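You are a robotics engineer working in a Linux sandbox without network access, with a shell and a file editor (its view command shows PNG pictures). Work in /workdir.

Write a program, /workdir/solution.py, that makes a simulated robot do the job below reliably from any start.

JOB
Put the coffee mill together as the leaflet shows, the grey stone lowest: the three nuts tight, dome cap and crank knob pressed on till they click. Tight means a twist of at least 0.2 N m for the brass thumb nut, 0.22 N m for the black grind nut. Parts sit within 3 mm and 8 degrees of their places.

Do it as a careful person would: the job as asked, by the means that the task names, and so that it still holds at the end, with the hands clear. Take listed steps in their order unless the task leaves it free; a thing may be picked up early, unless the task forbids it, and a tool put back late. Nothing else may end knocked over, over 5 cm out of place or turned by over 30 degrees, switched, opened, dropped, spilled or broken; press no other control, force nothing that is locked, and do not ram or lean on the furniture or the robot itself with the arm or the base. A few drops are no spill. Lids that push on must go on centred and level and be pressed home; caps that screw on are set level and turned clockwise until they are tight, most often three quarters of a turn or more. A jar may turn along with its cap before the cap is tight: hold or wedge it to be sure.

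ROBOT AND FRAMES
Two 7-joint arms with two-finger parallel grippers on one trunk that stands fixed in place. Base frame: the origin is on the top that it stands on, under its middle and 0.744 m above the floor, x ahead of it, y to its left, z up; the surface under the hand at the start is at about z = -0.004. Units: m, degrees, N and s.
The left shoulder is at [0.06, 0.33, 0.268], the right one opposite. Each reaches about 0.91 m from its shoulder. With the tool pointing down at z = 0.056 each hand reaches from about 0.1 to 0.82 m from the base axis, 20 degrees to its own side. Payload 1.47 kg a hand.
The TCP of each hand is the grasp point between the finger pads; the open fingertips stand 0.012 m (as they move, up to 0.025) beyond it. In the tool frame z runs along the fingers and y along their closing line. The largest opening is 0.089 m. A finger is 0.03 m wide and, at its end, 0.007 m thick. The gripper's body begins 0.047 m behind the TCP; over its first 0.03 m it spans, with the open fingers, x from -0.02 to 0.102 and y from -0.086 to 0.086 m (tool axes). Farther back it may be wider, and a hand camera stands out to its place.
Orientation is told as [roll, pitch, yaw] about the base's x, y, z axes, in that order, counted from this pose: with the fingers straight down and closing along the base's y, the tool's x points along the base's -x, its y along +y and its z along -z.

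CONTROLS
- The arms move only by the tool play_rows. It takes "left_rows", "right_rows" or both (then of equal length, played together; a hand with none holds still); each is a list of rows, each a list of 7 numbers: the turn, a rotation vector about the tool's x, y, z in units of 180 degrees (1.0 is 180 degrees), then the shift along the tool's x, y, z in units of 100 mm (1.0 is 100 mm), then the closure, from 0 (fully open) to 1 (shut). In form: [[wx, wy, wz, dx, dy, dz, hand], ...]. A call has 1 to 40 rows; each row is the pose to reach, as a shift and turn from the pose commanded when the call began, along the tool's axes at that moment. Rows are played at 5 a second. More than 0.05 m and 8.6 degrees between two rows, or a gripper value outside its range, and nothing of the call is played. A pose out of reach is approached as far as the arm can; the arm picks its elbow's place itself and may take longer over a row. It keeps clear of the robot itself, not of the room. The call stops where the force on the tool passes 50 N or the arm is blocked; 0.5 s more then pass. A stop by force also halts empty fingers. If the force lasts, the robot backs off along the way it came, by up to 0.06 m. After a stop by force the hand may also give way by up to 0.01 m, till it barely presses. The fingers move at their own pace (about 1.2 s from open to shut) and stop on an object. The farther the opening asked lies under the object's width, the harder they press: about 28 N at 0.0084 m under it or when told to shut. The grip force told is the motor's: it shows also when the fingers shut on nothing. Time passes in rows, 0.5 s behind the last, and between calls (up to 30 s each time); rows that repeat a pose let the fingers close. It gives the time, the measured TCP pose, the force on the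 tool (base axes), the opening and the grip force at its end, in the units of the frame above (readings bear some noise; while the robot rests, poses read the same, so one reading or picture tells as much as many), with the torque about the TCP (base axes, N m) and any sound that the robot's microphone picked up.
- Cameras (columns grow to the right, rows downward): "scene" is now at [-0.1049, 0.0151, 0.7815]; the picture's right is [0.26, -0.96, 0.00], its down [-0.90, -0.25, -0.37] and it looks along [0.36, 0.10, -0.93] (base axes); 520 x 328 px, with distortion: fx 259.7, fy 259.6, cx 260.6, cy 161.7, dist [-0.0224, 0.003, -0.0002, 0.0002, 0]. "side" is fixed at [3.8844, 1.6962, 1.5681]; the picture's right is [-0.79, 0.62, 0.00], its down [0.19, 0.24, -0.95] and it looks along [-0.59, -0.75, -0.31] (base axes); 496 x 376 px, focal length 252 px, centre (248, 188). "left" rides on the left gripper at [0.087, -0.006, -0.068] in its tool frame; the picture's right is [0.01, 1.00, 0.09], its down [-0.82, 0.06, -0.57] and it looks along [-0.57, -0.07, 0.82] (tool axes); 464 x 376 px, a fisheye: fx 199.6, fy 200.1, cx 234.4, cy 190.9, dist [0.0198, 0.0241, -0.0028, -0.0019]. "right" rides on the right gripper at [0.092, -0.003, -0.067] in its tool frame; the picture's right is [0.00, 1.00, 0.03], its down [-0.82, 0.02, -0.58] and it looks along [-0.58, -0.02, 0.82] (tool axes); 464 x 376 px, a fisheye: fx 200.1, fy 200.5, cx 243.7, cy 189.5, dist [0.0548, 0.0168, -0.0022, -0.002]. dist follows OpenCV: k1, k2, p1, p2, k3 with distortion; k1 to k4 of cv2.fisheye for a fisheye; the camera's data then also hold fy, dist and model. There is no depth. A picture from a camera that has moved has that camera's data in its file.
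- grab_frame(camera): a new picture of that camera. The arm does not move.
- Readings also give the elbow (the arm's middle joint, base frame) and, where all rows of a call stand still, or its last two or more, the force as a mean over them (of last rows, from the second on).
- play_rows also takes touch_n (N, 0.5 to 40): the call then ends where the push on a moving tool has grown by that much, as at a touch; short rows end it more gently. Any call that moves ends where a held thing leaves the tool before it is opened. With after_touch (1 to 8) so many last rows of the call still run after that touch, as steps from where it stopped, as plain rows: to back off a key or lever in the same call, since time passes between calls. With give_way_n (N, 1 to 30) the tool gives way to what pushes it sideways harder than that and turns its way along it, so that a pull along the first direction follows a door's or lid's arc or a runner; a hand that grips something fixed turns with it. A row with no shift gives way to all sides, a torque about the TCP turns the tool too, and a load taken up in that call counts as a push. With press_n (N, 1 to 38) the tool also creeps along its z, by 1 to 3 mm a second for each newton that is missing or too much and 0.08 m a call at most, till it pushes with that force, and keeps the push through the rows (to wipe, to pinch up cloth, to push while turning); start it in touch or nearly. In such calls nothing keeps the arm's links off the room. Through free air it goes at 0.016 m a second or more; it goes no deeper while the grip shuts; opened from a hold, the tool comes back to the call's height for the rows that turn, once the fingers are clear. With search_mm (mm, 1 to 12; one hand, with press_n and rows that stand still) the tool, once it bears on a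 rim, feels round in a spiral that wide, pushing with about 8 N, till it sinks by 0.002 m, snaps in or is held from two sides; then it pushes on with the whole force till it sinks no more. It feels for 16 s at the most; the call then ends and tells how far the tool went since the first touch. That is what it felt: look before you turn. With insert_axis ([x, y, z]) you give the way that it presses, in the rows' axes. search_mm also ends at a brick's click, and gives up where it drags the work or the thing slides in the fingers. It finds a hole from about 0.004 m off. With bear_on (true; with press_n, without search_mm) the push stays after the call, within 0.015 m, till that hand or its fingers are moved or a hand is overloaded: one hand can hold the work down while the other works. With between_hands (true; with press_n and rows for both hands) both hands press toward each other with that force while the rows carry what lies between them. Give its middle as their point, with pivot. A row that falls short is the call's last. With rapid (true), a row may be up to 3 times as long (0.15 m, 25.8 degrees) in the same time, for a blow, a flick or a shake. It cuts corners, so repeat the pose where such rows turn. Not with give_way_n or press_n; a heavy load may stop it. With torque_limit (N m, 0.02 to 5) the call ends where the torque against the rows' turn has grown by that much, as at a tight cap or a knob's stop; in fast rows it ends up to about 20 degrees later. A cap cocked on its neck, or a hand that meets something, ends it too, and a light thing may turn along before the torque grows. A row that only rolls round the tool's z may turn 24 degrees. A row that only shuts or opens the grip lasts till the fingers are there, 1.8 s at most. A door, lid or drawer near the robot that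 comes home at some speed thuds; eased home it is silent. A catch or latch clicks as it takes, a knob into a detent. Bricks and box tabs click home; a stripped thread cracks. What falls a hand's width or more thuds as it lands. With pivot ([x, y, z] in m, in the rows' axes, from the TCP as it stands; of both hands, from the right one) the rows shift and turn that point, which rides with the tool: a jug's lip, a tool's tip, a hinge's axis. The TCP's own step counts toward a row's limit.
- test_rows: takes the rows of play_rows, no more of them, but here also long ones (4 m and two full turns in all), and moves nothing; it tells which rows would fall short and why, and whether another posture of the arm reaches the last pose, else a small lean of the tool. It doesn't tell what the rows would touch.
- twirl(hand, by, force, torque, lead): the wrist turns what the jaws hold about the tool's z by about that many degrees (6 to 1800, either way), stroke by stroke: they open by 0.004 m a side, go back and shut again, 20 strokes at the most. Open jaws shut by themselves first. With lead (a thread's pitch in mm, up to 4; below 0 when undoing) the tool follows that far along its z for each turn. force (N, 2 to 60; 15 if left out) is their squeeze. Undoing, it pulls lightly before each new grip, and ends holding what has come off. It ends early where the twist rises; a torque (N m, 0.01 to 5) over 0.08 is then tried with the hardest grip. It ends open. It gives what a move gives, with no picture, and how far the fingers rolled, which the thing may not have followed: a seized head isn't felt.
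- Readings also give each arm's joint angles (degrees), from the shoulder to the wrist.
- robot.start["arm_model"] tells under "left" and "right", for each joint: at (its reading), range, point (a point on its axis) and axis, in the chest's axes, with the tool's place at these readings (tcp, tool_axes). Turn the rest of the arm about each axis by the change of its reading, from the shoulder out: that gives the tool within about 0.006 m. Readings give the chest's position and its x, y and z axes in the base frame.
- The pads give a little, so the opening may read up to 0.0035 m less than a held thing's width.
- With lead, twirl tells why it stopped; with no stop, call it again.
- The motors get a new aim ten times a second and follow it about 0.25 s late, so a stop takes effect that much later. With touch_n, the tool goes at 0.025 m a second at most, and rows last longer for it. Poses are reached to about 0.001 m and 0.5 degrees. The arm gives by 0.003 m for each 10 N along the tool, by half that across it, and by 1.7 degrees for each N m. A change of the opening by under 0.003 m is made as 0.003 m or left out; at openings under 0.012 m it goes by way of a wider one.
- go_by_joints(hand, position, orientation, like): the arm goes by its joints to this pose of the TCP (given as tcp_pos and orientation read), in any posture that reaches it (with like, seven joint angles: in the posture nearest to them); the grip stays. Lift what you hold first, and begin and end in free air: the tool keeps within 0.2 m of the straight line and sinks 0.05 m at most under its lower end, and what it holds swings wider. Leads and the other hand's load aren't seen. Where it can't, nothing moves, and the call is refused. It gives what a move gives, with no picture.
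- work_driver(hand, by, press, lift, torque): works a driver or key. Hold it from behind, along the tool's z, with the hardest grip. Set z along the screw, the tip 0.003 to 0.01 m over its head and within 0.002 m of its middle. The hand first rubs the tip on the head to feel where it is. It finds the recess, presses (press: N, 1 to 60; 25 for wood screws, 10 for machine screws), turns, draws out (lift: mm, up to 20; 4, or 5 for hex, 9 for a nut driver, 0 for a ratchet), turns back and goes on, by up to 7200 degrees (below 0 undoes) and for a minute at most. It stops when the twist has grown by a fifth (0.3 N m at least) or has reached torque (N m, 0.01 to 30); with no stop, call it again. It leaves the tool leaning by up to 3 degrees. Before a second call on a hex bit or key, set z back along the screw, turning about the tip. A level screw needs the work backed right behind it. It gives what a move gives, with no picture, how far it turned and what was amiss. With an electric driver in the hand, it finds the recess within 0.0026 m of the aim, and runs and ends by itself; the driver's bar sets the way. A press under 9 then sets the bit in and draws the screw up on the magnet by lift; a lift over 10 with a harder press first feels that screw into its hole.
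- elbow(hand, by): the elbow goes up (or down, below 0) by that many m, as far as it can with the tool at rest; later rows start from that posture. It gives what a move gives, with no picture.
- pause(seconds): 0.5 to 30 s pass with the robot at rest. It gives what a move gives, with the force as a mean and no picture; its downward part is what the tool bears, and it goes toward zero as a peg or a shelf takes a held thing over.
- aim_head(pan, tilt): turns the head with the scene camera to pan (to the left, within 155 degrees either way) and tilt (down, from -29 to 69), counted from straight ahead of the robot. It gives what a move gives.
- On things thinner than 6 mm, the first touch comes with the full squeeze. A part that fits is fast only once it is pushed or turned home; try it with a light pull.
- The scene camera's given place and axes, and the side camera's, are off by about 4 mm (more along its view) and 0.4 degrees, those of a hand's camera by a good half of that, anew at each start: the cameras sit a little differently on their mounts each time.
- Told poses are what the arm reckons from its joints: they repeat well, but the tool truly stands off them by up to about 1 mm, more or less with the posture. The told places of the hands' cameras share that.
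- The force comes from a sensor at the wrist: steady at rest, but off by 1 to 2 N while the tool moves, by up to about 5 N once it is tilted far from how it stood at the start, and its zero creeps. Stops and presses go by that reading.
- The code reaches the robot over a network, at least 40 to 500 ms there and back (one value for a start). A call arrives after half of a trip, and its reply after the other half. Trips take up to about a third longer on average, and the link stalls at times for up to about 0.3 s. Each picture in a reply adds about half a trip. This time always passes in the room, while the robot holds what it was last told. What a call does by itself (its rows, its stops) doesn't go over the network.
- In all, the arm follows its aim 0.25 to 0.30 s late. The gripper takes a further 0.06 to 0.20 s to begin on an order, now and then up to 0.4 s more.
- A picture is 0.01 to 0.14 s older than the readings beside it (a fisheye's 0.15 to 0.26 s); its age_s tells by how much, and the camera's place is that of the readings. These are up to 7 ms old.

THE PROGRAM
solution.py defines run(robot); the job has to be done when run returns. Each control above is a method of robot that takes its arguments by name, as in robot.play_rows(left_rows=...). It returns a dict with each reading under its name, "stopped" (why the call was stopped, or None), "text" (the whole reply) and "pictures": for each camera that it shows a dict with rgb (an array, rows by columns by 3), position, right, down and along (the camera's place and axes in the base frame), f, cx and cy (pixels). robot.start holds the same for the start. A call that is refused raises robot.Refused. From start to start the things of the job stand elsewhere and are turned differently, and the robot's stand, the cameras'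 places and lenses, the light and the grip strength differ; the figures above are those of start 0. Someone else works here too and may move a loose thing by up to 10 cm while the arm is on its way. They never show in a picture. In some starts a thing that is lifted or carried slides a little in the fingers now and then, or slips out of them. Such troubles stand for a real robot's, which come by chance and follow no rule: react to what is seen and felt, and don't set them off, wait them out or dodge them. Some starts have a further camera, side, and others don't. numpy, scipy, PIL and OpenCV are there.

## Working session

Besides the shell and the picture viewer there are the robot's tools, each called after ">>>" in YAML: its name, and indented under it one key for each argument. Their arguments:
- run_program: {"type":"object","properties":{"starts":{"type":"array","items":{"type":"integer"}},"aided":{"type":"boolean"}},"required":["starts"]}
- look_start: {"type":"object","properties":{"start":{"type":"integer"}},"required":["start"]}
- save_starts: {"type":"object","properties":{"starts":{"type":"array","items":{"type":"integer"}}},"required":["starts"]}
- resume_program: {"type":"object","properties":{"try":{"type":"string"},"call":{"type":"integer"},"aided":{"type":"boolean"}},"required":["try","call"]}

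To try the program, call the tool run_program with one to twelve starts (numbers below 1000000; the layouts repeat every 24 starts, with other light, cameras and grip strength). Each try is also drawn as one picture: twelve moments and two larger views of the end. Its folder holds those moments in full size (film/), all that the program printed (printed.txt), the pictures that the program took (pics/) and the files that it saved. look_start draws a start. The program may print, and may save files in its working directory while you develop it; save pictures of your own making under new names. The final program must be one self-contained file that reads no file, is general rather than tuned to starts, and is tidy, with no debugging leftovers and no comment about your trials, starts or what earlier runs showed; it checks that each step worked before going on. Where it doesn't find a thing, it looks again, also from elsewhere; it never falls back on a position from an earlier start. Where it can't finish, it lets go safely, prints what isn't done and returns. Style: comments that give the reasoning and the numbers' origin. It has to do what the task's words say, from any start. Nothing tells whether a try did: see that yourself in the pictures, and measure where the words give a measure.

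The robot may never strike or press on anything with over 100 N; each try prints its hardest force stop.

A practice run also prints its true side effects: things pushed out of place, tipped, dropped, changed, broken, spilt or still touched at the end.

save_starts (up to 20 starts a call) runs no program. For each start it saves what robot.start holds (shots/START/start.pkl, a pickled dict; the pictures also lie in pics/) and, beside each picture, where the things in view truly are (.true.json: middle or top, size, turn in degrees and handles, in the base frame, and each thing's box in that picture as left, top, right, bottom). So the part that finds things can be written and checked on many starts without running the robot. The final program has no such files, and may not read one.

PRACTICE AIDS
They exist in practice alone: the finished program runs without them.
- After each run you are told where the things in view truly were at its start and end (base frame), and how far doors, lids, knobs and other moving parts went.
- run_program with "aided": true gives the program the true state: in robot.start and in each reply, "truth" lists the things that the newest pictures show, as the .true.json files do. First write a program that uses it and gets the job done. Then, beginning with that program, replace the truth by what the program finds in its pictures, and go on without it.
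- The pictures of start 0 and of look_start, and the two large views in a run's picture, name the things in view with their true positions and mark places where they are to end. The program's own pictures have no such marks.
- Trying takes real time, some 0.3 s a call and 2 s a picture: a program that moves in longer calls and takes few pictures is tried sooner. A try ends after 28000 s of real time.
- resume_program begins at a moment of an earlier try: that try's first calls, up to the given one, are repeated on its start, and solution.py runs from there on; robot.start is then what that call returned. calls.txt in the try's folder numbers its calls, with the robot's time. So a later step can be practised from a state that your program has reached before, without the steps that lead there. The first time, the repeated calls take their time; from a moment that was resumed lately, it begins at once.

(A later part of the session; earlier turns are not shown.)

```bash
cd /workdir && cat src/a_geom.py src/b_shape.py src/d_arm.py
```

```text
import copy
import itertools
from dataclasses import dataclass, replace
from functools import cached_property, lru_cache

import cv2
import numpy as np
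from scipy import ndimage
from scipy.spatial import ConvexHull
from scipy.spatial.transform import Rotation

# ----------------------------------------------------------------------------
# Poses: 4 x 4 matrices. Lengths are mm and angles degrees throughout; only the
# class Arm and the class View convert from and to the robot's metres.
# ----------------------------------------------------------------------------

UP = np.array([0.0, 0.0, 1.0])


def shift(x=0.0, y=0.0, z=0.0):
    pose = np.eye(4)
    pose[:3, 3] = x, y, z
    return pose


def turn(x=0.0, y=0.0, z=0.0):
    """The turn by a rotation vector."""
    pose = np.eye(4)
    pose[:3, :3] = cv2.Rodrigues(np.radians([float(x), float(y), float(z)]))[0]
    return pose


def zoom(factor):
    return np.diag([factor, factor, factor, 1.0])


def inverse(pose):
    return np.linalg.inv(pose)


def apply(pose, points):
    return np.asarray(points, float) @ pose[:3, :3].T + pose[:3, 3]


def rotation_vector(pose):
    return Rotation.from_matrix(pose[:3, :3]).as_rotvec(degrees=True)


def first_item(pair):
    return pair[0]


def norm(vectors):
    return np.linalg.norm(vectors, axis=-1)


def unit(vectors):
    return vectors / (norm(vectors)[..., None] + 1e-12)


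def wrap(angle, period=360.0):
    return (angle + period / 2) % period - period / 2


def azimuth(vector):
    return float(np.degrees(np.arctan2(vector[1], vector[0])))


def heading(angle):
    return np.array([np.cos(np.radians(angle)), np.sin(np.radians(angle)), 0.0])


def lean_of(pose):
    """The angle between a pose's z and the vertical."""
    return float(np.degrees(np.arccos(np.clip(pose[2, 2], -1, 1))))


def between(first, last, share):
    step = inverse(first) @ last
    return first @ shift(*step[:3, 3] * share) @ turn(*rotation_vector(step) * share)


def tool_pose(point, side, tilt=0.0):
    """The tool at a point, its camera toward the azimuth `side`. With tilt 0
    the fingers point down; above 0 the hand leans toward its camera."""
    return shift(*point) @ turn(z=side) @ turn(y=tilt) @ turn(x=180)


def side_and_tilt(tool):
    side = azimuth(tool[:3, 1]) + 90
    return side, float(np.degrees(np.arctan2(-tool[:3, 2] @ heading(side), -tool[2, 2])))
from devlog import *  # DEV
from a_geom import *  # DEV

# ----------------------------------------------------------------------------
# Shapes: unions of convex solids with flat marks (holes, labels) on their faces
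# ----------------------------------------------------------------------------


def ring(radius, z, x=0.0, y=0.0):
    """A polygon whose sides' middles lie on the circle."""
    count = int(np.clip(4 * round(radius / 2), 16, 48))
    angles = (np.arange(count) + 0.5) * 2 * np.pi / count
    reach = radius / np.cos(np.pi / count)
    return np.c_[x + reach * np.cos(angles), y + reach * np.sin(angles), np.full(count, z)]


def rectangle(x0, x1, y0, y1, z):
    return np.array([[x0, y0, z], [x1, y0, z], [x1, y1, z], [x0, y1, z]], float)


def square(side, z):
    return rectangle(-side / 2, side / 2, -side / 2, side / 2, z)


def box(x0, x1, y0, y1, z0, z1):
    return np.r_[rectangle(x0, x1, y0, y1, z0), rectangle(x0, x1, y0, y1, z1)]


def lathe(*profile, x=0.0, y=0.0):
    """A convex round solid from (radius, z) pairs."""
    widest = max(radius for radius, _ in profile)
    return np.vstack([ring(widest, 0) * radius / widest + [x, y, z] for radius, z in profile])


def rod(radius, z0, z1, x=0.0, y=0.0):
    return lathe((radius, z0), (radius, z1), x=x, y=y)


class Shape:
    """What a camera can see of a thing: its edges and its coloured surfaces.

    solids: (corner points, material); marks: (outline, material), the outline
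    running anticlockwise seen from outside."""

    CREASE = np.cos(np.radians(35))  # faces that meet more flatly count as one round surface

    def __init__(self, solids, marks=(), spacing=3.0):
        self.spacing = spacing
        self.corners = [np.asarray(points, float) for points, _ in solids]
        self.planes, edges, skin = [], [], []
        for points, (_, material) in zip(self.corners, solids):
            hull = ConvexHull(points)
            self.planes.append(np.unique(hull.equations.round(5), axis=0))
            edges += self._hull_edges(hull)
            skin += self._hull_skin(hull, material)
        for outline, material in marks:
            normal = unit(np.cross(outline[1] - outline[0], outline[2] - outline[1]))
            sides = np.roll(outline, -1, axis=0) - outline
            for start, side in zip(outline, sides):
                edges += self._edge(start, start + side, normal, normal, True)
            inward = unit(np.cross(normal, sides))
            skin = [entry for entry in skin if abs((entry[0] - outline[0]) @ normal) > 0.5
                    or ((entry[0] - outline) * inward).sum(1).min() < -1]
            if material:
                middle = outline.mean(0)
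                skin += [((middle * 2 + corner) / 3, normal, material)
                         for corner in outline[::len(outline) // 4]]
        (self.edge, self.tangent, self.face_a, self.face_b, self.sharp,
         self.length) = map(np.array, zip(*edges))
        self.skin, self.skin_normal, self.material = map(np.array, zip(*skin))
        self.points = np.vstack(self.corners)

    def _edge(self, start, end, face_a, face_b, sharp):
        length = norm(end - start)
        count = max(1, int(round(length / self.spacing)))
        return [(start + (end - start) * (k + 0.5) / count, (end - start) / length,
                 face_a, face_b, sharp, length / count) for k in range(count)]

    def _hull_edges(self, hull):
        edges, normals = [], hull.equations[:, :3]
        for a, corner in itertools.product(range(len(normals)), range(3)):
            b = hull.neighbors[a, corner]
            bend = normals[a] @ normals[b]
            if a < b and bend < 0.9999:
                start, end = hull.points[np.delete(hull.simplices[a], corner)]
                edges += self._edge(start, end, normals[a], normals[b], bend < self.CREASE)
        return edges

    def _hull_skin(self, hull, material):
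        """Points spread evenly over the faces, by a low-discrepancy sequence."""
        a, b, c = hull.points[hull.simplices].transpose(1, 0, 2)
        area = np.cumsum(norm(np.cross(b - a, c - a)) / 2)
        k = np.arange(int(np.clip(area[-1] / self.spacing ** 2, 20, 300))) + 0.5
        face = np.searchsorted(area, k / len(k) * area[-1])
        u, v = np.sqrt(k * 0.7548777 % 1)[:, None], (k * 0.5698403 % 1)[:, None]
        points = a[face] * (1 - u) + u * (b[face] * (1 - v) + c[face] * v)
        return [(point, normal, material) for point, normal in zip(points, hull.equations[face, :3])]

    def scaled(self, factor):
        other = copy.copy(self)
        other.corners = [points * factor for points in self.corners]
        other.planes = [planes * [1, 1, 1, factor] for planes in self.planes]
        for name in ('edge', 'length', 'skin', 'points'):
            setattr(other, name, getattr(self, name) * factor)
        return other

    def hides(self, points, eye, inset=0.2):
        """Which points the shape hides from the eye (all in the shape's frame)."""
        hidden = np.zeros(len(points), bool)
        for planes in self.planes:
            at_point = points @ planes[:, :3].T + planes[:, 3] + inset
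            change = planes[:, :3] @ eye + planes[:, 3] + inset - at_point
            crossing = -at_point / np.where(np.abs(change) < 1e-9, 1e-9, change)
            enter = np.where(change <= -1e-9, crossing, 0).max(1, initial=0)
            hidden |= enter < np.where(change > -1e-9, crossing, 1).min(1, initial=1)
        return hidden

    def edges_seen(self, eye):
        """The indices of the creases and silhouettes that show from the eye."""
        sight = unit(eye - self.edge)
        a, b = (sight * self.face_a).sum(1) > 0, (sight * self.face_b).sum(1) > 0
        index = np.flatnonzero(np.where(self.sharp, a | b, a != b))
        return index[~self.hides(self.edge[index], eye)]

    def skin_seen(self, eye):
        index = np.flatnonzero((unit(eye - self.skin) * self.skin_normal).sum(1) > 0.35)
        return index[~self.hides(self.skin[index], eye)]

    def distance(self, points):
        """A lower bound of the points' distance from the shape; below 0 inside it."""
        return np.min([(points @ p[:, :3].T + p[:, 3]).max(1) for p in self.planes], axis=0)
from c_view import *  # DEV

# ----------------------------------------------------------------------------
# The arms
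# ----------------------------------------------------------------------------


class Trouble(Exception):
    """A step did not work out; it may be tried again."""


class Arm:
    """One arm with its gripper and camera, kept with its elbow up."""

    # From robot.start["arm_model"]: shoulder to elbow and elbow to wrist (each bent
    # away from its joint's axis), the wrist's side offset, and wrist to TCP.
    UPPER_ARM, FOREARM, FOREARM_BEND, WRIST_OFFSET, HAND = 297.7, 351.2, 12.75, 76.0, 247.0

    def __init__(self, robot, name):
        self.robot, self.name = robot, name
        self.outward = 1 if name == 'left' else -1
        self.shoulder = np.array([60.0, 330.0 * self.outward, 268.0])
        self.reply = robot.pause(seconds=0.5)
        self.closure = max(0.0, 1 - self.opening / FULL_OPENING)
        self.told_mount = inverse(self.tool) @ View(self._picture()).told
        self.mount = self.told_mount.copy()
        self.mill = None  # the mill's pose as this arm reckons it
        self.aim = self.tool  # the commanded pose, from which rows count

    def reading(self, name):
        return np.array(self.reply[f'{self.name}_{name}'], float)

    @property
    def tool(self):
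        roll, pitch, yaw = self.reading('orientation')
        return shift(*self.reading('tcp_pos') * 1000) @ turn(z=yaw) @ turn(y=pitch) @ turn(x=roll) @ turn(y=180)

    @property
    def opening(self):
        return float(self.reading('opening')) * 1000

    @property
    def twist(self):
        """The torque that the tool puts on a thing, clockwise seen from above."""
        return float(self.reading('ft_torque')[2])

    def call(self, control, **arguments):
        self.reply = getattr(self.robot, control)(**arguments)
        log_call(self, control, arguments)  # DEV
        return self.reply['stopped']

    def _picture(self):
        return self.robot.grab_frame(camera=self.name)['pictures'][self.name]

    def look(self):
        self.call('pause', seconds=0.5)  # a picture is up to 0.26 s older than its readings
        return log_view(View(self._picture(), self))  # DEV
        return View(self._picture(), self)

    def polar(self, tool):
        """A pose as bearing and distance from the shoulder, height, wrist turn and tilt.
        A straight line in these keeps the wrist inside its range."""
        offset = tool[:3, 3] - self.shoulder
        side, tilt = side_and_tilt(tool)
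        return np.array([azimuth(offset), norm(offset[:2]), tool[2, 3], wrap(side - azimuth(offset)), tilt])

    def from_polar(self, bearing, distance, height, twist, tilt):
        point = self.shoulder * [1, 1, 0] + heading(bearing) * distance + UP * height
        return tool_pose(point, bearing + twist, tilt)

    def posture(self, tool):
        """The elbow and wrist that go with a tool pose, and the last joint's angle;
        None where the arm does not reach the pose with its elbow up."""
        axis = tool[:3, 2]
        hub = tool[:3, 3] - self.HAND * axis - self.shoulder
        ahead = forearm = unit(hub * [1, 1, 0])
        for _ in range(5):  # the wrist's offset lies in the plane of forearm and tool
            offset = unit(forearm - (forearm @ axis) * axis + 0.1 * (ahead - (ahead @ axis) * axis))
            wrist = hub - self.WRIST_OFFSET * offset
            span = norm(wrist)
            if not 150 < span < 638 or wrist @ ahead < 90 or offset @ (ahead + UP / 2) < 0.3:
                return None  # folded up (139 mm), stretched (649 mm) or flipped over
            along = (span ** 2 + self.UPPER_ARM ** 2 - self.FOREARM ** 2) / (2 * span)
            hinge = unit(np.cross(UP, wrist))
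            elbow = unit(wrist) * along + np.cross(unit(wrist), hinge) * np.sqrt(self.UPPER_ARM ** 2 - along ** 2)
            forearm = turn(*hinge * self.FOREARM_BEND)[:3, :3] @ unit(wrist - elbow)
        roll = np.degrees(np.arctan2(offset @ tool[:3, 1], offset @ tool[:3, 0]))
        return elbow + self.shoulder, wrist + self.shoulder, roll

    def reaches(self, tool, wrist_range=160):
        """The last joint turns by 175 degrees either way; some of that is kept in hand."""
        posture = self.posture(tool)
        bearing, _, _, twist, _ = self.polar(tool)
        return posture is not None and max(abs(posture[2]), abs(twist)) < wrist_range and abs(bearing) < 170

    def _rows(self, poses):
        steps = [inverse(self.aim) @ pose for pose in poses]
        rows = [[*rotation_vector(step) / 180, *step[:3, 3] / 100, self.closure] for step in steps]
        return {f'{self.name}_rows': np.array(rows).tolist()}

    def allows(self, poses):
        """Whether the robot, which also keeps clear of itself, would go along the poses."""
        poses = poses[::-1][::len(poses) // 30 + 1][::-1]
        try:
            text = self.robot.test_rows(**self._rows(poses))['text']  # DEV
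            if 'every row is in reach' not in text: log('   test', self.name, self.polar(poses[-1]), len(poses), text[:200].replace('\n', ' '))  # DEV
            return 'every row is in reach' in text  # DEV
            return 'every row is in reach' in self.robot.test_rows(**self._rows(poses))['text']
        except self.robot.Refused:
            return False

    def play(self, poses, **options):
        """Plays poses as rows; returns why that stopped, or None."""
        for start in range(0, len(poses), 40):
            batch = poses[start:start + 40]
            stopped = self.call('play_rows', **self._rows(batch), **options)
            way, self.aim = unit(batch[-1][:3, 3] - self.aim[:3, 3]), batch[-1]
            missed = self.tool[:3, 3] - self.aim[:3, 3]
            if stopped and "row's line" in stopped:
                self.aim = shift(*way * (way @ missed)) @ self.aim
            elif stopped or 'press_n' in options:
                self.aim = self.tool
            elif norm(missed) > 4 + 0.3 * options.get('touch_n', 10):  # the arm gives 0.3 mm to the newton
                self.aim, stopped = self.tool, 'the arm fell short'
            if stopped:
                return stopped
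        return None

    def line(self, goal, step=25.0):
        change = inverse(self.aim) @ goal
        count = int(max(norm(change[:3, 3]) / step, norm(rotation_vector(change)) / 8)) + 1
        return [between(self.aim, goal, (k + 1) / count) for k in range(count)]

    def move(self, poses):
        """Plays poses through free air."""
        stopped = self.play(poses)
        if stopped:
            raise Trouble(stopped)

    def rise(self, by, step=25.0):
        self.move(self.line(shift(z=by) @ self.aim, step))

    def feel(self, goal, force=4, step=5.0):
        """Goes toward the goal until it touches something; returns how far it stayed short."""
        self.play(self.line(goal, step), touch_n=force)
        return norm((goal - self.aim)[:3, 3])

    def grip(self, opening, wait=True):
        self.closure = float(np.clip(1 - opening / FULL_OPENING, 0, 1))
        if wait:
            self.play([self.aim])

    def _by_joints(self, goal, like):
        angles = Rotation.from_matrix((goal @ turn(y=180))[:3, :3]).as_euler('xyz', degrees=True)
        try:
            stopped = self.call('go_by_joints', hand=self.name, position=(goal[:3, 3] / 1000).tolist(),
                                orientation=angles.tolist(), like=[float(angle) for angle in like])
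        except self.robot.Refused:
            log('REFUSED go_by_joints')  # DEV
            return False
        self.aim = self.tool if stopped else goal
        return not stopped

    def true_up(self):
        """Rows are relative, and stops leave the robot's commanded pose a little off
        the one kept here. A move by the joints is absolute and makes them one again."""
        self._by_joints(self.aim, self.reading('joint angles'))

    def unfold(self, goal):
        """Goes by the joints into the posture with the elbow straight above the arm's line."""
        bearing, _, _, twist, _ = self.polar(goal)
        return self._by_joints(goal, [-bearing * self.outward, -10, 0, 110, 0, 80, twist * self.outward])
```

```bash
cd /workdir && cat src/c_view.py src/e_parts.py
```

```text
from b_shape import *  # DEV

# ----------------------------------------------------------------------------
# Pictures, and fitting shapes to their edges
# ----------------------------------------------------------------------------

FULL_OPENING = 88.8

# Mean and spread of View.colour on each material, measured on the parts.
TINTS = {
    'black': ((-0.02, -0.02, -1.0), (0.12, 0.09, 0.4)),
    'brass': ((0.03, -0.55, 0.0), (0.11, 0.2, 0.7)),
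    'lit brass': ((0.05, -0.48, 0.6), (0.11, 0.2, 0.22)),
    'copper': ((0.4, -0.48, 0.1), (0.17, 0.2, 0.45)),
    'dark': ((0.35, -0.2, -0.95), (0.2, 0.17, 0.4)),
    'grey': ((-0.02, 0.03, -0.4), (0.09, 0.07, 0.3)),
    'red': ((0.75, -0.08, -0.35), (0.28, 0.12, 0.35)),
    'steel': ((0.0, -0.01, 0.5), (0.1, 0.1, 0.3)),
    'white': ((0.0, -0.01, 0.5), (0.08, 0.08, 0.4)),
    'wood': ((0.37, -0.42, -0.5), (0.18, 0.22, 0.6)),
}


def fingertip(opening):
    """How far the fingertips stand beyond the TCP. The fingers swing on 55 mm
    links, which gives the stated 12 mm when open and 25 mm at the most."""
    return np.sqrt(55 ** 2 - (opening / 2 - 9) ** 2) - 29.9


def gripper_solids(opening):
    """The palm and the fingers in the tool frame, measured with the other hand's camera."""
    finger = (np.r_[rectangle(-15, 15, 0, 7, 0), rectangle(-15, 15, 0, 13, -12),
                    rectangle(-15, 15, 0, 15, -42)],
              np.r_[rectangle(-15, 15, 4, 15, -35), box(-15, 15, 4, 42, -75, -58)])
    palm = np.r_[rectangle(-20, 20, -48, 48, -46), rectangle(-27, 27, -55, 55, -52),
                 rectangle(-35, 35, -55, 55, -110)]
    return [palm] + [(solid + [0, opening / 2, fingertip(opening)]) * [1, sign, 1]
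                     for solid in finger for sign in (1, -1)]


def sample(image, pixels, how=cv2.INTER_LINEAR):
    """The image's values at pixel places of any array shape."""
    flat = np.clip(pixels.reshape(-1, 2), -9, 9999).astype(np.float32)
    padded = np.zeros((len(flat) // 256 + 1, 256, 2), np.float32)
    padded.reshape(-1, 2)[:len(flat)] = flat
    values = cv2.remap(image, padded, None, how).reshape((-1,) + image.shape[2:])
    return values[:len(flat)].reshape(pixels.shape[:-1] + image.shape[2:])


class View:
    """One picture. That of a hand's camera follows the arm's `mount`, so a later
    calibration of the mount corrects earlier pictures too."""

    def __init__(self, picture, arm=None):
        self.arm = arm
        self.told = np.eye(4)
        axes = np.array([picture['right'], picture['down'], picture['along']], float).T
        self.told[:3, :3] = Rotation.from_matrix(axes).as_matrix()
        self.told[:3, 3] = np.array(picture['position']) * 1000
        self.focal = np.array([picture['f'], picture.get('fy', picture['f'])])
        self.centre = np.array([picture['cx'], picture['cy']])
        self.distortion = np.r_[picture.get('dist', []), np.zeros(5)]
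        self.fisheye = picture.get('model') == 'fisheye'
        self.rgb = np.asarray(picture['rgb'], np.uint8)
        self.opening = arm.opening if arm else None

    @property
    def tool(self):
        return self.told @ inverse(self.arm.told_mount)

    @property
    def camera(self):
        return self.tool @ self.arm.mount if self.arm else self.told

    def project(self, points):
        """Pixels of points that are given in the camera's frame."""
        across = np.hypot(points[..., 0], points[..., 1]) + 1e-9
        angle = np.arctan2(across, points[..., 2])
        k = self.distortion
        if self.fisheye:
            radius = angle * np.polyval([k[3], k[2], k[1], k[0], 1], angle ** 2)
        else:
            slope = np.tan(np.minimum(angle, 1.1))
            radius = slope * np.polyval([k[4], k[1], k[0], 1], slope ** 2)
        radius = np.where(angle < 1.4, radius, 9.0)
        return points[..., :2] * (radius / across)[..., None] * self.focal + self.centre

    def pixels(self, points):
        """Pixels of points that are given in the base frame."""
        return self.project(apply(inverse(self.camera), points))

    def outline(self, points):
        """The outline in the picture of a convex solid (camera frame)."""
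        share = np.linspace(0, 1, 5)[:, None, None, None]
        dense = (points[:, None] * share + points[None] * (1 - share)).reshape(-1, 3)
        dense = dense[dense[:, 2] > 0.18 * norm(dense)]
        return cv2.convexHull(self.project(dense).round().astype(np.int32)) if len(dense) else None

    def blank(self, mask, points):
        outline = self.outline(points)
        if outline is not None:
            cv2.fillConvexPoly(mask, outline, 0)

    @cached_property
    def valid(self):
        """1 where the picture shows neither the lens's black rim nor the own gripper."""
        valid = np.ones(self.rgb.shape[:2], np.uint8)
        if self.arm:
            rows, columns = np.indices(valid.shape)
            radius = np.hypot(columns - self.centre[0], rows - self.centre[1]).astype(int)
            lit = ndimage.mean(self.rgb.max(2) > 30, radius, np.arange(radius.max()))
            valid[radius > np.flatnonzero(lit > 0.2).max(initial=0) - 3] = 0
            for solid in gripper_solids(self.opening):
                self.blank(valid, apply(inverse(self.arm.mount), solid))
        return cv2.erode(valid, np.ones((5, 5), np.uint8), borderValue=0)

    @cached_property
    def _colours(self):
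        """Per pixel (ln red/green, ln blue/green, ln brightness), and how much it looks
        like the blue-green table top. Each picture has its own cast and exposure: the
        gripper's white palm gives the one and the table the other."""
        logs = np.log(cv2.GaussianBlur(self.rgb.astype(np.float32), (0, 0), 0.7) + 10)
        colour = logs @ np.array([[1, -1, 0], [0, -1, 1], [0.4, 0.5, 0.1]], np.float32).T
        palm = np.array([(26, y, z) for y in range(-18, 19, 2) for z in (-56, -58, -60)])
        pixels = self.project(apply(inverse(self.arm.mount), palm))
        pixels[:, 1] = np.minimum(pixels[:, 1], len(colour) - 3)
        colour[..., :2] -= np.median(sample(colour, pixels), axis=0)[:2]
        bluish = (self.valid > 0) & (colour[..., 0] < -0.12) & (colour[..., 1] > colour[..., 0] + 0.04)
        table = np.median(colour[bluish], axis=0) if bluish.sum() > 500 else np.array([-0.4, 0, 4.6])
        colour[..., 2] -= table[2]
        # 1 at the table's own tint and beyond, 0 at grey; other hues and deep shade count less.
        tint = table[:2] / (table[:2] @ table[:2])
        along, aside = colour[..., :2] @ tint, np.abs(colour[..., :2] @ [tint[1], -tint[0]])
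        likeness = np.clip((along - 0.3) / 0.35, 0, 1) * np.clip((0.75 - aside) / 0.3, 0, 1)
        return colour, (likeness * np.clip((colour[..., 2] + 1.5) / 0.4, 0, 1)).astype(np.float32)

    @property
    def colour(self):
        return self._colours[0]

    @property
    def table(self):
        return self._colours[1]

    def likeness(self, pixels, material):
        """How much the pixels look like the material, from 0 to 1."""
        table = sample(self.table, pixels)
        if material == 'table':
            return table
        mean, spread = TINTS[material]
        distance = (((sample(self.colour, pixels) - mean) / spread) ** 2).sum(-1)
        return (1 - table) / (1 + (distance / 8) ** 2)  # 19 in 20 pixels lie under 8

    def free(self, pixels):
        return sample(self.valid, pixels, cv2.INTER_NEAREST) > 0

    @cached_property
    def slopes(self):
        """Gradients of brightness and two colour differences, relative to the local
        brightness, so that edges count alike in light and shade."""
        mix = np.array([[0.3, 0.55, 0.15], [0.7, -0.7, 0], [0.25, 0.25, -0.5]], np.float32)
        image = cv2.GaussianBlur(self.rgb.astype(np.float32) @ mix.T, (0, 0), 0.6)
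        level = (cv2.GaussianBlur(image[..., 0], (0, 0), 6) + 40)[..., None]
        return [cv2.Scharr(image, -1, *d) / 32 / level for d in ((1, 0), (0, 1))]

    def slope_along(self, pixels, directions, how=cv2.INTER_LINEAR):
        across, down = (sample(slope, pixels, how) for slope in self.slopes)
        return norm(across * directions[..., :1] + down * directions[..., 1:])


@dataclass
class Trace:
    """The edges of a shape that show in one picture."""
    index: np.ndarray
    pixels: np.ndarray
    normals: np.ndarray
    weights: np.ndarray


def trace(view, shape, to_camera, blockers=()):
    """blockers: (shape, its pose in the camera's frame) of what may stand in front."""
    index = shape.edges_seen(inverse(to_camera)[:3, 3])
    points = apply(to_camera, shape.edge[index])
    pixels = view.project(points)
    keep = view.free(pixels)
    for other, pose in blockers:
        back = inverse(pose)
        keep &= ~other.hides(apply(back, points), back[:3, 3])
    index, points, pixels = index[keep], points[keep], pixels[keep]
    along = view.project(points + shape.tangent[index] @ to_camera[:3, :3].T) - pixels
    # A sample speaks for the pixels along its piece of edge, three at the most.
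    weights = np.minimum(norm(along) * shape.length[index], 3) / 3
    return Trace(index, pixels, unit(along)[:, ::-1] * [1, -1], weights)


EDGE_SLOPE = 0.035  # relative slope of an edge that counts half; grain gives about a third of it


def nearest_edges(view, found, reach):
    """For each traced point the offset (pixels) to the best edge within reach, and its strength."""
    steps = np.arange(-reach - 0.5, reach + 0.51, 0.5)
    normals = found.normals[:, None]
    slope = view.slope_along(found.pixels[:, None] + steps[:, None] * normals, normals, cv2.INTER_CUBIC)
    inner = slope[:, 1:-1]
    peaks = (inner >= slope[:, :-2]) & (inner > slope[:, 2:])
    best = (inner * peaks * np.exp(-(steps[1:-1] / reach) ** 2)).argmax(1)
    rows = np.arange(len(best))
    before, peak, after = (slope[rows, best + k] for k in range(3))
    offset = steps[best + 1] + 0.25 * np.clip((after - before) / (2 * peak - before - after + 1e-9), -1, 1)
    return offset, peaks[rows, best] * peak ** 2 / (peak ** 2 + EDGE_SLOPE ** 2)


def fit(sights, spread, reaches=(4, 3, 2, 1.5, 1.5)):
    """Robust Gauss-Newton fit of parameters that start at 0 with the given prior spread.

    sights(parameters) lists (view, shape, pose in the camera's frame, blockers).
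    Returns the parameters and their standard errors."""
    spread = np.asarray(spread, float)
    values = np.zeros(len(spread))
    for reach in reaches:
        normal, gradient = np.diag(spread ** -2), -values / spread ** 2
        nudged = [sights(values + step) for step in np.diag(spread * 0.01)]
        for k, (view, shape, to_camera, blockers) in enumerate(sights(values)):
            found = trace(view, shape, to_camera, blockers)
            if len(found.index) < 4:
                continue
            offset, strength = nearest_edges(view, found, reach)
            moved = np.array([apply(other[k][2], shape.edge[found.index]) for other in nudged])
            rates = ((view.project(moved) - found.pixels) * found.normals).sum(2).T / (spread * 0.01)
            # Cauchy weights; one edge point is good to about 0.4 pixels.
            weights = found.weights * strength / (1 + (offset / (0.35 * reach)) ** 2) / 0.4 ** 2
            normal = normal + rates.T @ (rates * weights[:, None])
            gradient = gradient + rates.T @ (weights * offset)
        values = values + np.linalg.solve(normal, gradient)
    return values, np.sqrt(np.diag(np.linalg.inv(normal)))


def edge_support(view, found):
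    """How well the picture's edges run along the traced ones (-1 to 1), for each of them."""
    across = view.slope_along(found.pixels, found.normals) ** 2
    along = view.slope_along(found.pixels, found.normals[:, ::-1] * [1, -1]) ** 2
    return (across - along) / (across + along + EDGE_SLOPE ** 2)
from d_arm import *  # DEV

# ----------------------------------------------------------------------------
# The mill and its parts. Sizes were measured in close pictures; all of them share
# one scale factor, which is found anew on the mill's body.
# ----------------------------------------------------------------------------

# The mill's frame: on the table under the spindle, x to the right and y to the back
# as seen from the drawer's side.
PLATE, DECK, BOSS_TOP, PILLAR_TOP, STUD_TOP, SPINDLE_TOP = 8, 60, 76, 96.3, 113.6, 192
STUD_X, FRONT = 68, -49.5


def on_front(half_width, z0, z1):
    return np.array([[-half_width, FRONT, z0], [half_width, FRONT, z0],
                     [half_width, FRONT, z1], [-half_width, FRONT, z1]])


BODY = Shape(
    [(box(-105, 105, -100, 60, 0, PLATE), 'dark'), (box(-84.8, 84.8, FRONT, -FRONT, PLATE, DECK), 'dark'),
     (box(-5.5, 5.5, -5.5, 5.5, DECK, BOSS_TOP), None), (rod(2.5, BOSS_TOP, SPINDLE_TOP), None)]
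    + [(rod(7.9, DECK, PILLAR_TOP, x), None) for x in (STUD_X, -STUD_X)]
    + [(rod(2.2, PILLAR_TOP, STUD_TOP, x), None) for x in (STUD_X, -STUD_X)],
    [(on_front(55.6, 44.9, 57.4), None), (on_front(29.3, PLATE, 44.8), None)]
    + [(ring(2.9, 9.7, x, y), None) for x in (96, -96) for y in (48, -88)], spacing=4)

BOARD = Shape([(box(-125, 125, -40, 40, 0, 8), 'wood'), (box(-53, -45, -24, 24, 8, 16), 'wood'),
               (rod(2.3, 8, 26, x=-100), 'wood')], spacing=6)


def flat(outline):
    """The same mark, facing down."""
    return outline[::-1]


def bored(solids, hole, height, spacing=2.0):
    """A shape with a hole through it, given by its outline at z = 0."""
    return Shape(solids, [(hole + UP * height, None), (flat(hole), None)], spacing)


def drawer_knob(points):
    return apply(shift(z=19) @ turn(x=90), points)


@dataclass(eq=False)
class Kind:
    """A sort of part. Its frame is at its foot, on the axis that it is mounted by."""
    name: str
    shape: Shape
    width: float  # between the fingers
    hold: float  # the fingertips' height above its foot
    seat: float  # its foot's height in the finished mill
    period: float = 0  # the turn about z after which it looks the same; 0 for a round part
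    rests: tuple = (0,)  # the angles about its y at which it can lie still, the usual one first
    sides: tuple = tuple(range(0, 360, 15))  # where the hand's camera may be
    tilts: tuple = (0,)  # of the hand while mounting it; the spindle is longer than the fingers
    short: float = 0  # how far above its seat it stops until it is screwed or pressed

    @property
    def height(self):
        return self.shape.points[:, 2].max()

    def scaled(self, factor):
        return replace(self, shape=self.shape.scaled(factor), width=self.width * factor,
                       hold=self.hold * factor, seat=self.seat * factor)

    def resting(self, rest):
        """Its pose when it lies with its middle over the origin of a level surface."""
        pose = turn(y=rest) @ shift(z=-self.height / 2)
        return shift(z=-apply(pose, self.shape.points)[:, 2].min()) @ pose


@dataclass(eq=False)
class Part:
    kind: Kind
    pose: np.ndarray = None  # None while it is not known where the part lies
    last_seen: np.ndarray = None  # where to look for it first

    @property
    def middle(self):
        return apply(self.pose, UP * self.kind.height / 2)


SQUARE_HOLE, ROUND_HOLE = square(12.6, 0), ring(3.1, 0)
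DRAWER_HALF, DRAWER_KNOB, CRANK_PIN, PIN_TOP = 38.3, 58.3, 76, 21

THUMB_NUT = Kind('thumb nut', bored([(rod(12.45, 4, 15), 'brass'), (rod(8, 0, 4), None)], ROUND_HOLE, 15),
                 width=24.8, hold=5, seat=98.5, rests=(0, 90, 180), short=5.5)

# In the leaflet's order.
KINDS = (
    Kind('drawer', Shape([(box(-28.2, 28.2, -DRAWER_HALF, DRAWER_HALF, 0, 33), 'wood'),
                          (drawer_knob(rod(3.5, DRAWER_HALF, 48)), None),
                          (drawer_knob(lathe((3.5, 46.5), (8, 50), (8, 55), (4, DRAWER_KNOB))), 'brass')],
                         [(rectangle(-24.3, 24.3, -34.4, 34.4, 33), 'wood')], 3),
         width=56.4, hold=12, seat=PLATE, period=360, sides=(90, 270)),
    Kind('grey stone', bored([(rod(24.1, 0, 16), 'grey')], SQUARE_HOLE, 16),
         width=48.2, hold=4, seat=DECK, period=90, tilts=(33,)),
    Kind('sleeve', bored([(box(-5.6, 5.6, -5.6, 5.6, 0, 77), 'steel')], ROUND_HOLE, 77),
         width=11.5, hold=57, seat=BOSS_TOP, period=90, rests=(0, 90), sides=(0, 90, 180, 270)),
    Kind('white stone', bored([(rod(24.1, 0, 16), 'white')], SQUARE_HOLE, 16),
         width=48.2, hold=4, seat=BOSS_TOP, period=90, tilts=(33,)),
    Kind('casing', Shape([(rod(28.6, 0, 36), 'brass')], [(ring(24.9, 36), None)]),
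         width=57.2, hold=20, seat=DECK, rests=(0, 90), tilts=(33,)),
    Kind('hopper', Shape([(box(-80.2, 80.2, -28.5, 28.5, 0, 2.5), 'copper'),
                          (lathe((20, 2.5), (25.3, 19), (28.2, 36)), 'copper')],
                         [(ring(26.3, 36), None)] + [(ring(3.9, 2.5, x), None) for x in (STUD_X, -STUD_X)]),
         width=56.4, hold=29, seat=96, period=180, sides=tuple(range(0, 360, 45))),
    THUMB_NUT,
    THUMB_NUT,
    Kind('worm', bored([(rod(10.6, 0, 48), 'steel')], SQUARE_HOLE, 48),
         width=21.2, hold=40, seat=92, period=90, rests=(0, 90)),
    Kind('crank', bored([(rod(15.1, 0, 14), 'brass'), (box(-35.9, -12, -7.3, 7.3, 0, 12), 'brass'),
                         (box(12, 83, -5.1, 5.1, 0, 6.5), 'brass'),
                         (rod(2.8, 6.5, PIN_TOP, x=CRANK_PIN), None)], SQUARE_HOLE, 14),
         width=30.2, hold=2, seat=140, period=360, sides=(0, 180)),
    Kind('washer', Shape([(rod(12, 0, 3), 'steel')], [(ring(3.1, 3), None)], 2),
         width=24, hold=-3, seat=154),
    Kind('spacer', bored([(rod(8, 0, 12), 'red')], ROUND_HOLE, 12),
         width=16, hold=2, seat=157, rests=(0, 90)),
    Kind('grind nut', bored([(rod(17.6, 0, 13), 'black')], ROUND_HOLE, 13),
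         width=35.8, hold=2, seat=168.5, rests=(0, 90), short=5),
    Kind('cap', Shape([(lathe((7.9, 0), (7.9, 12), (4, 16)), 'brass')], [(flat(ROUND_HOLE), None)], 2),
         width=16, hold=3, seat=182.4, rests=(0, 90, 180), short=2),
    Kind('knob', Shape([(rod(8.5, 0, 18), 'dark'), (lathe((8.5, 18), (14, 25), (14, 32), (7, 38)), 'dark')],
                       [(flat(ROUND_HOLE), None)], 2),
         width=28, hold=20, seat=144.5, rests=(78, 0, 180), short=1),
)
```

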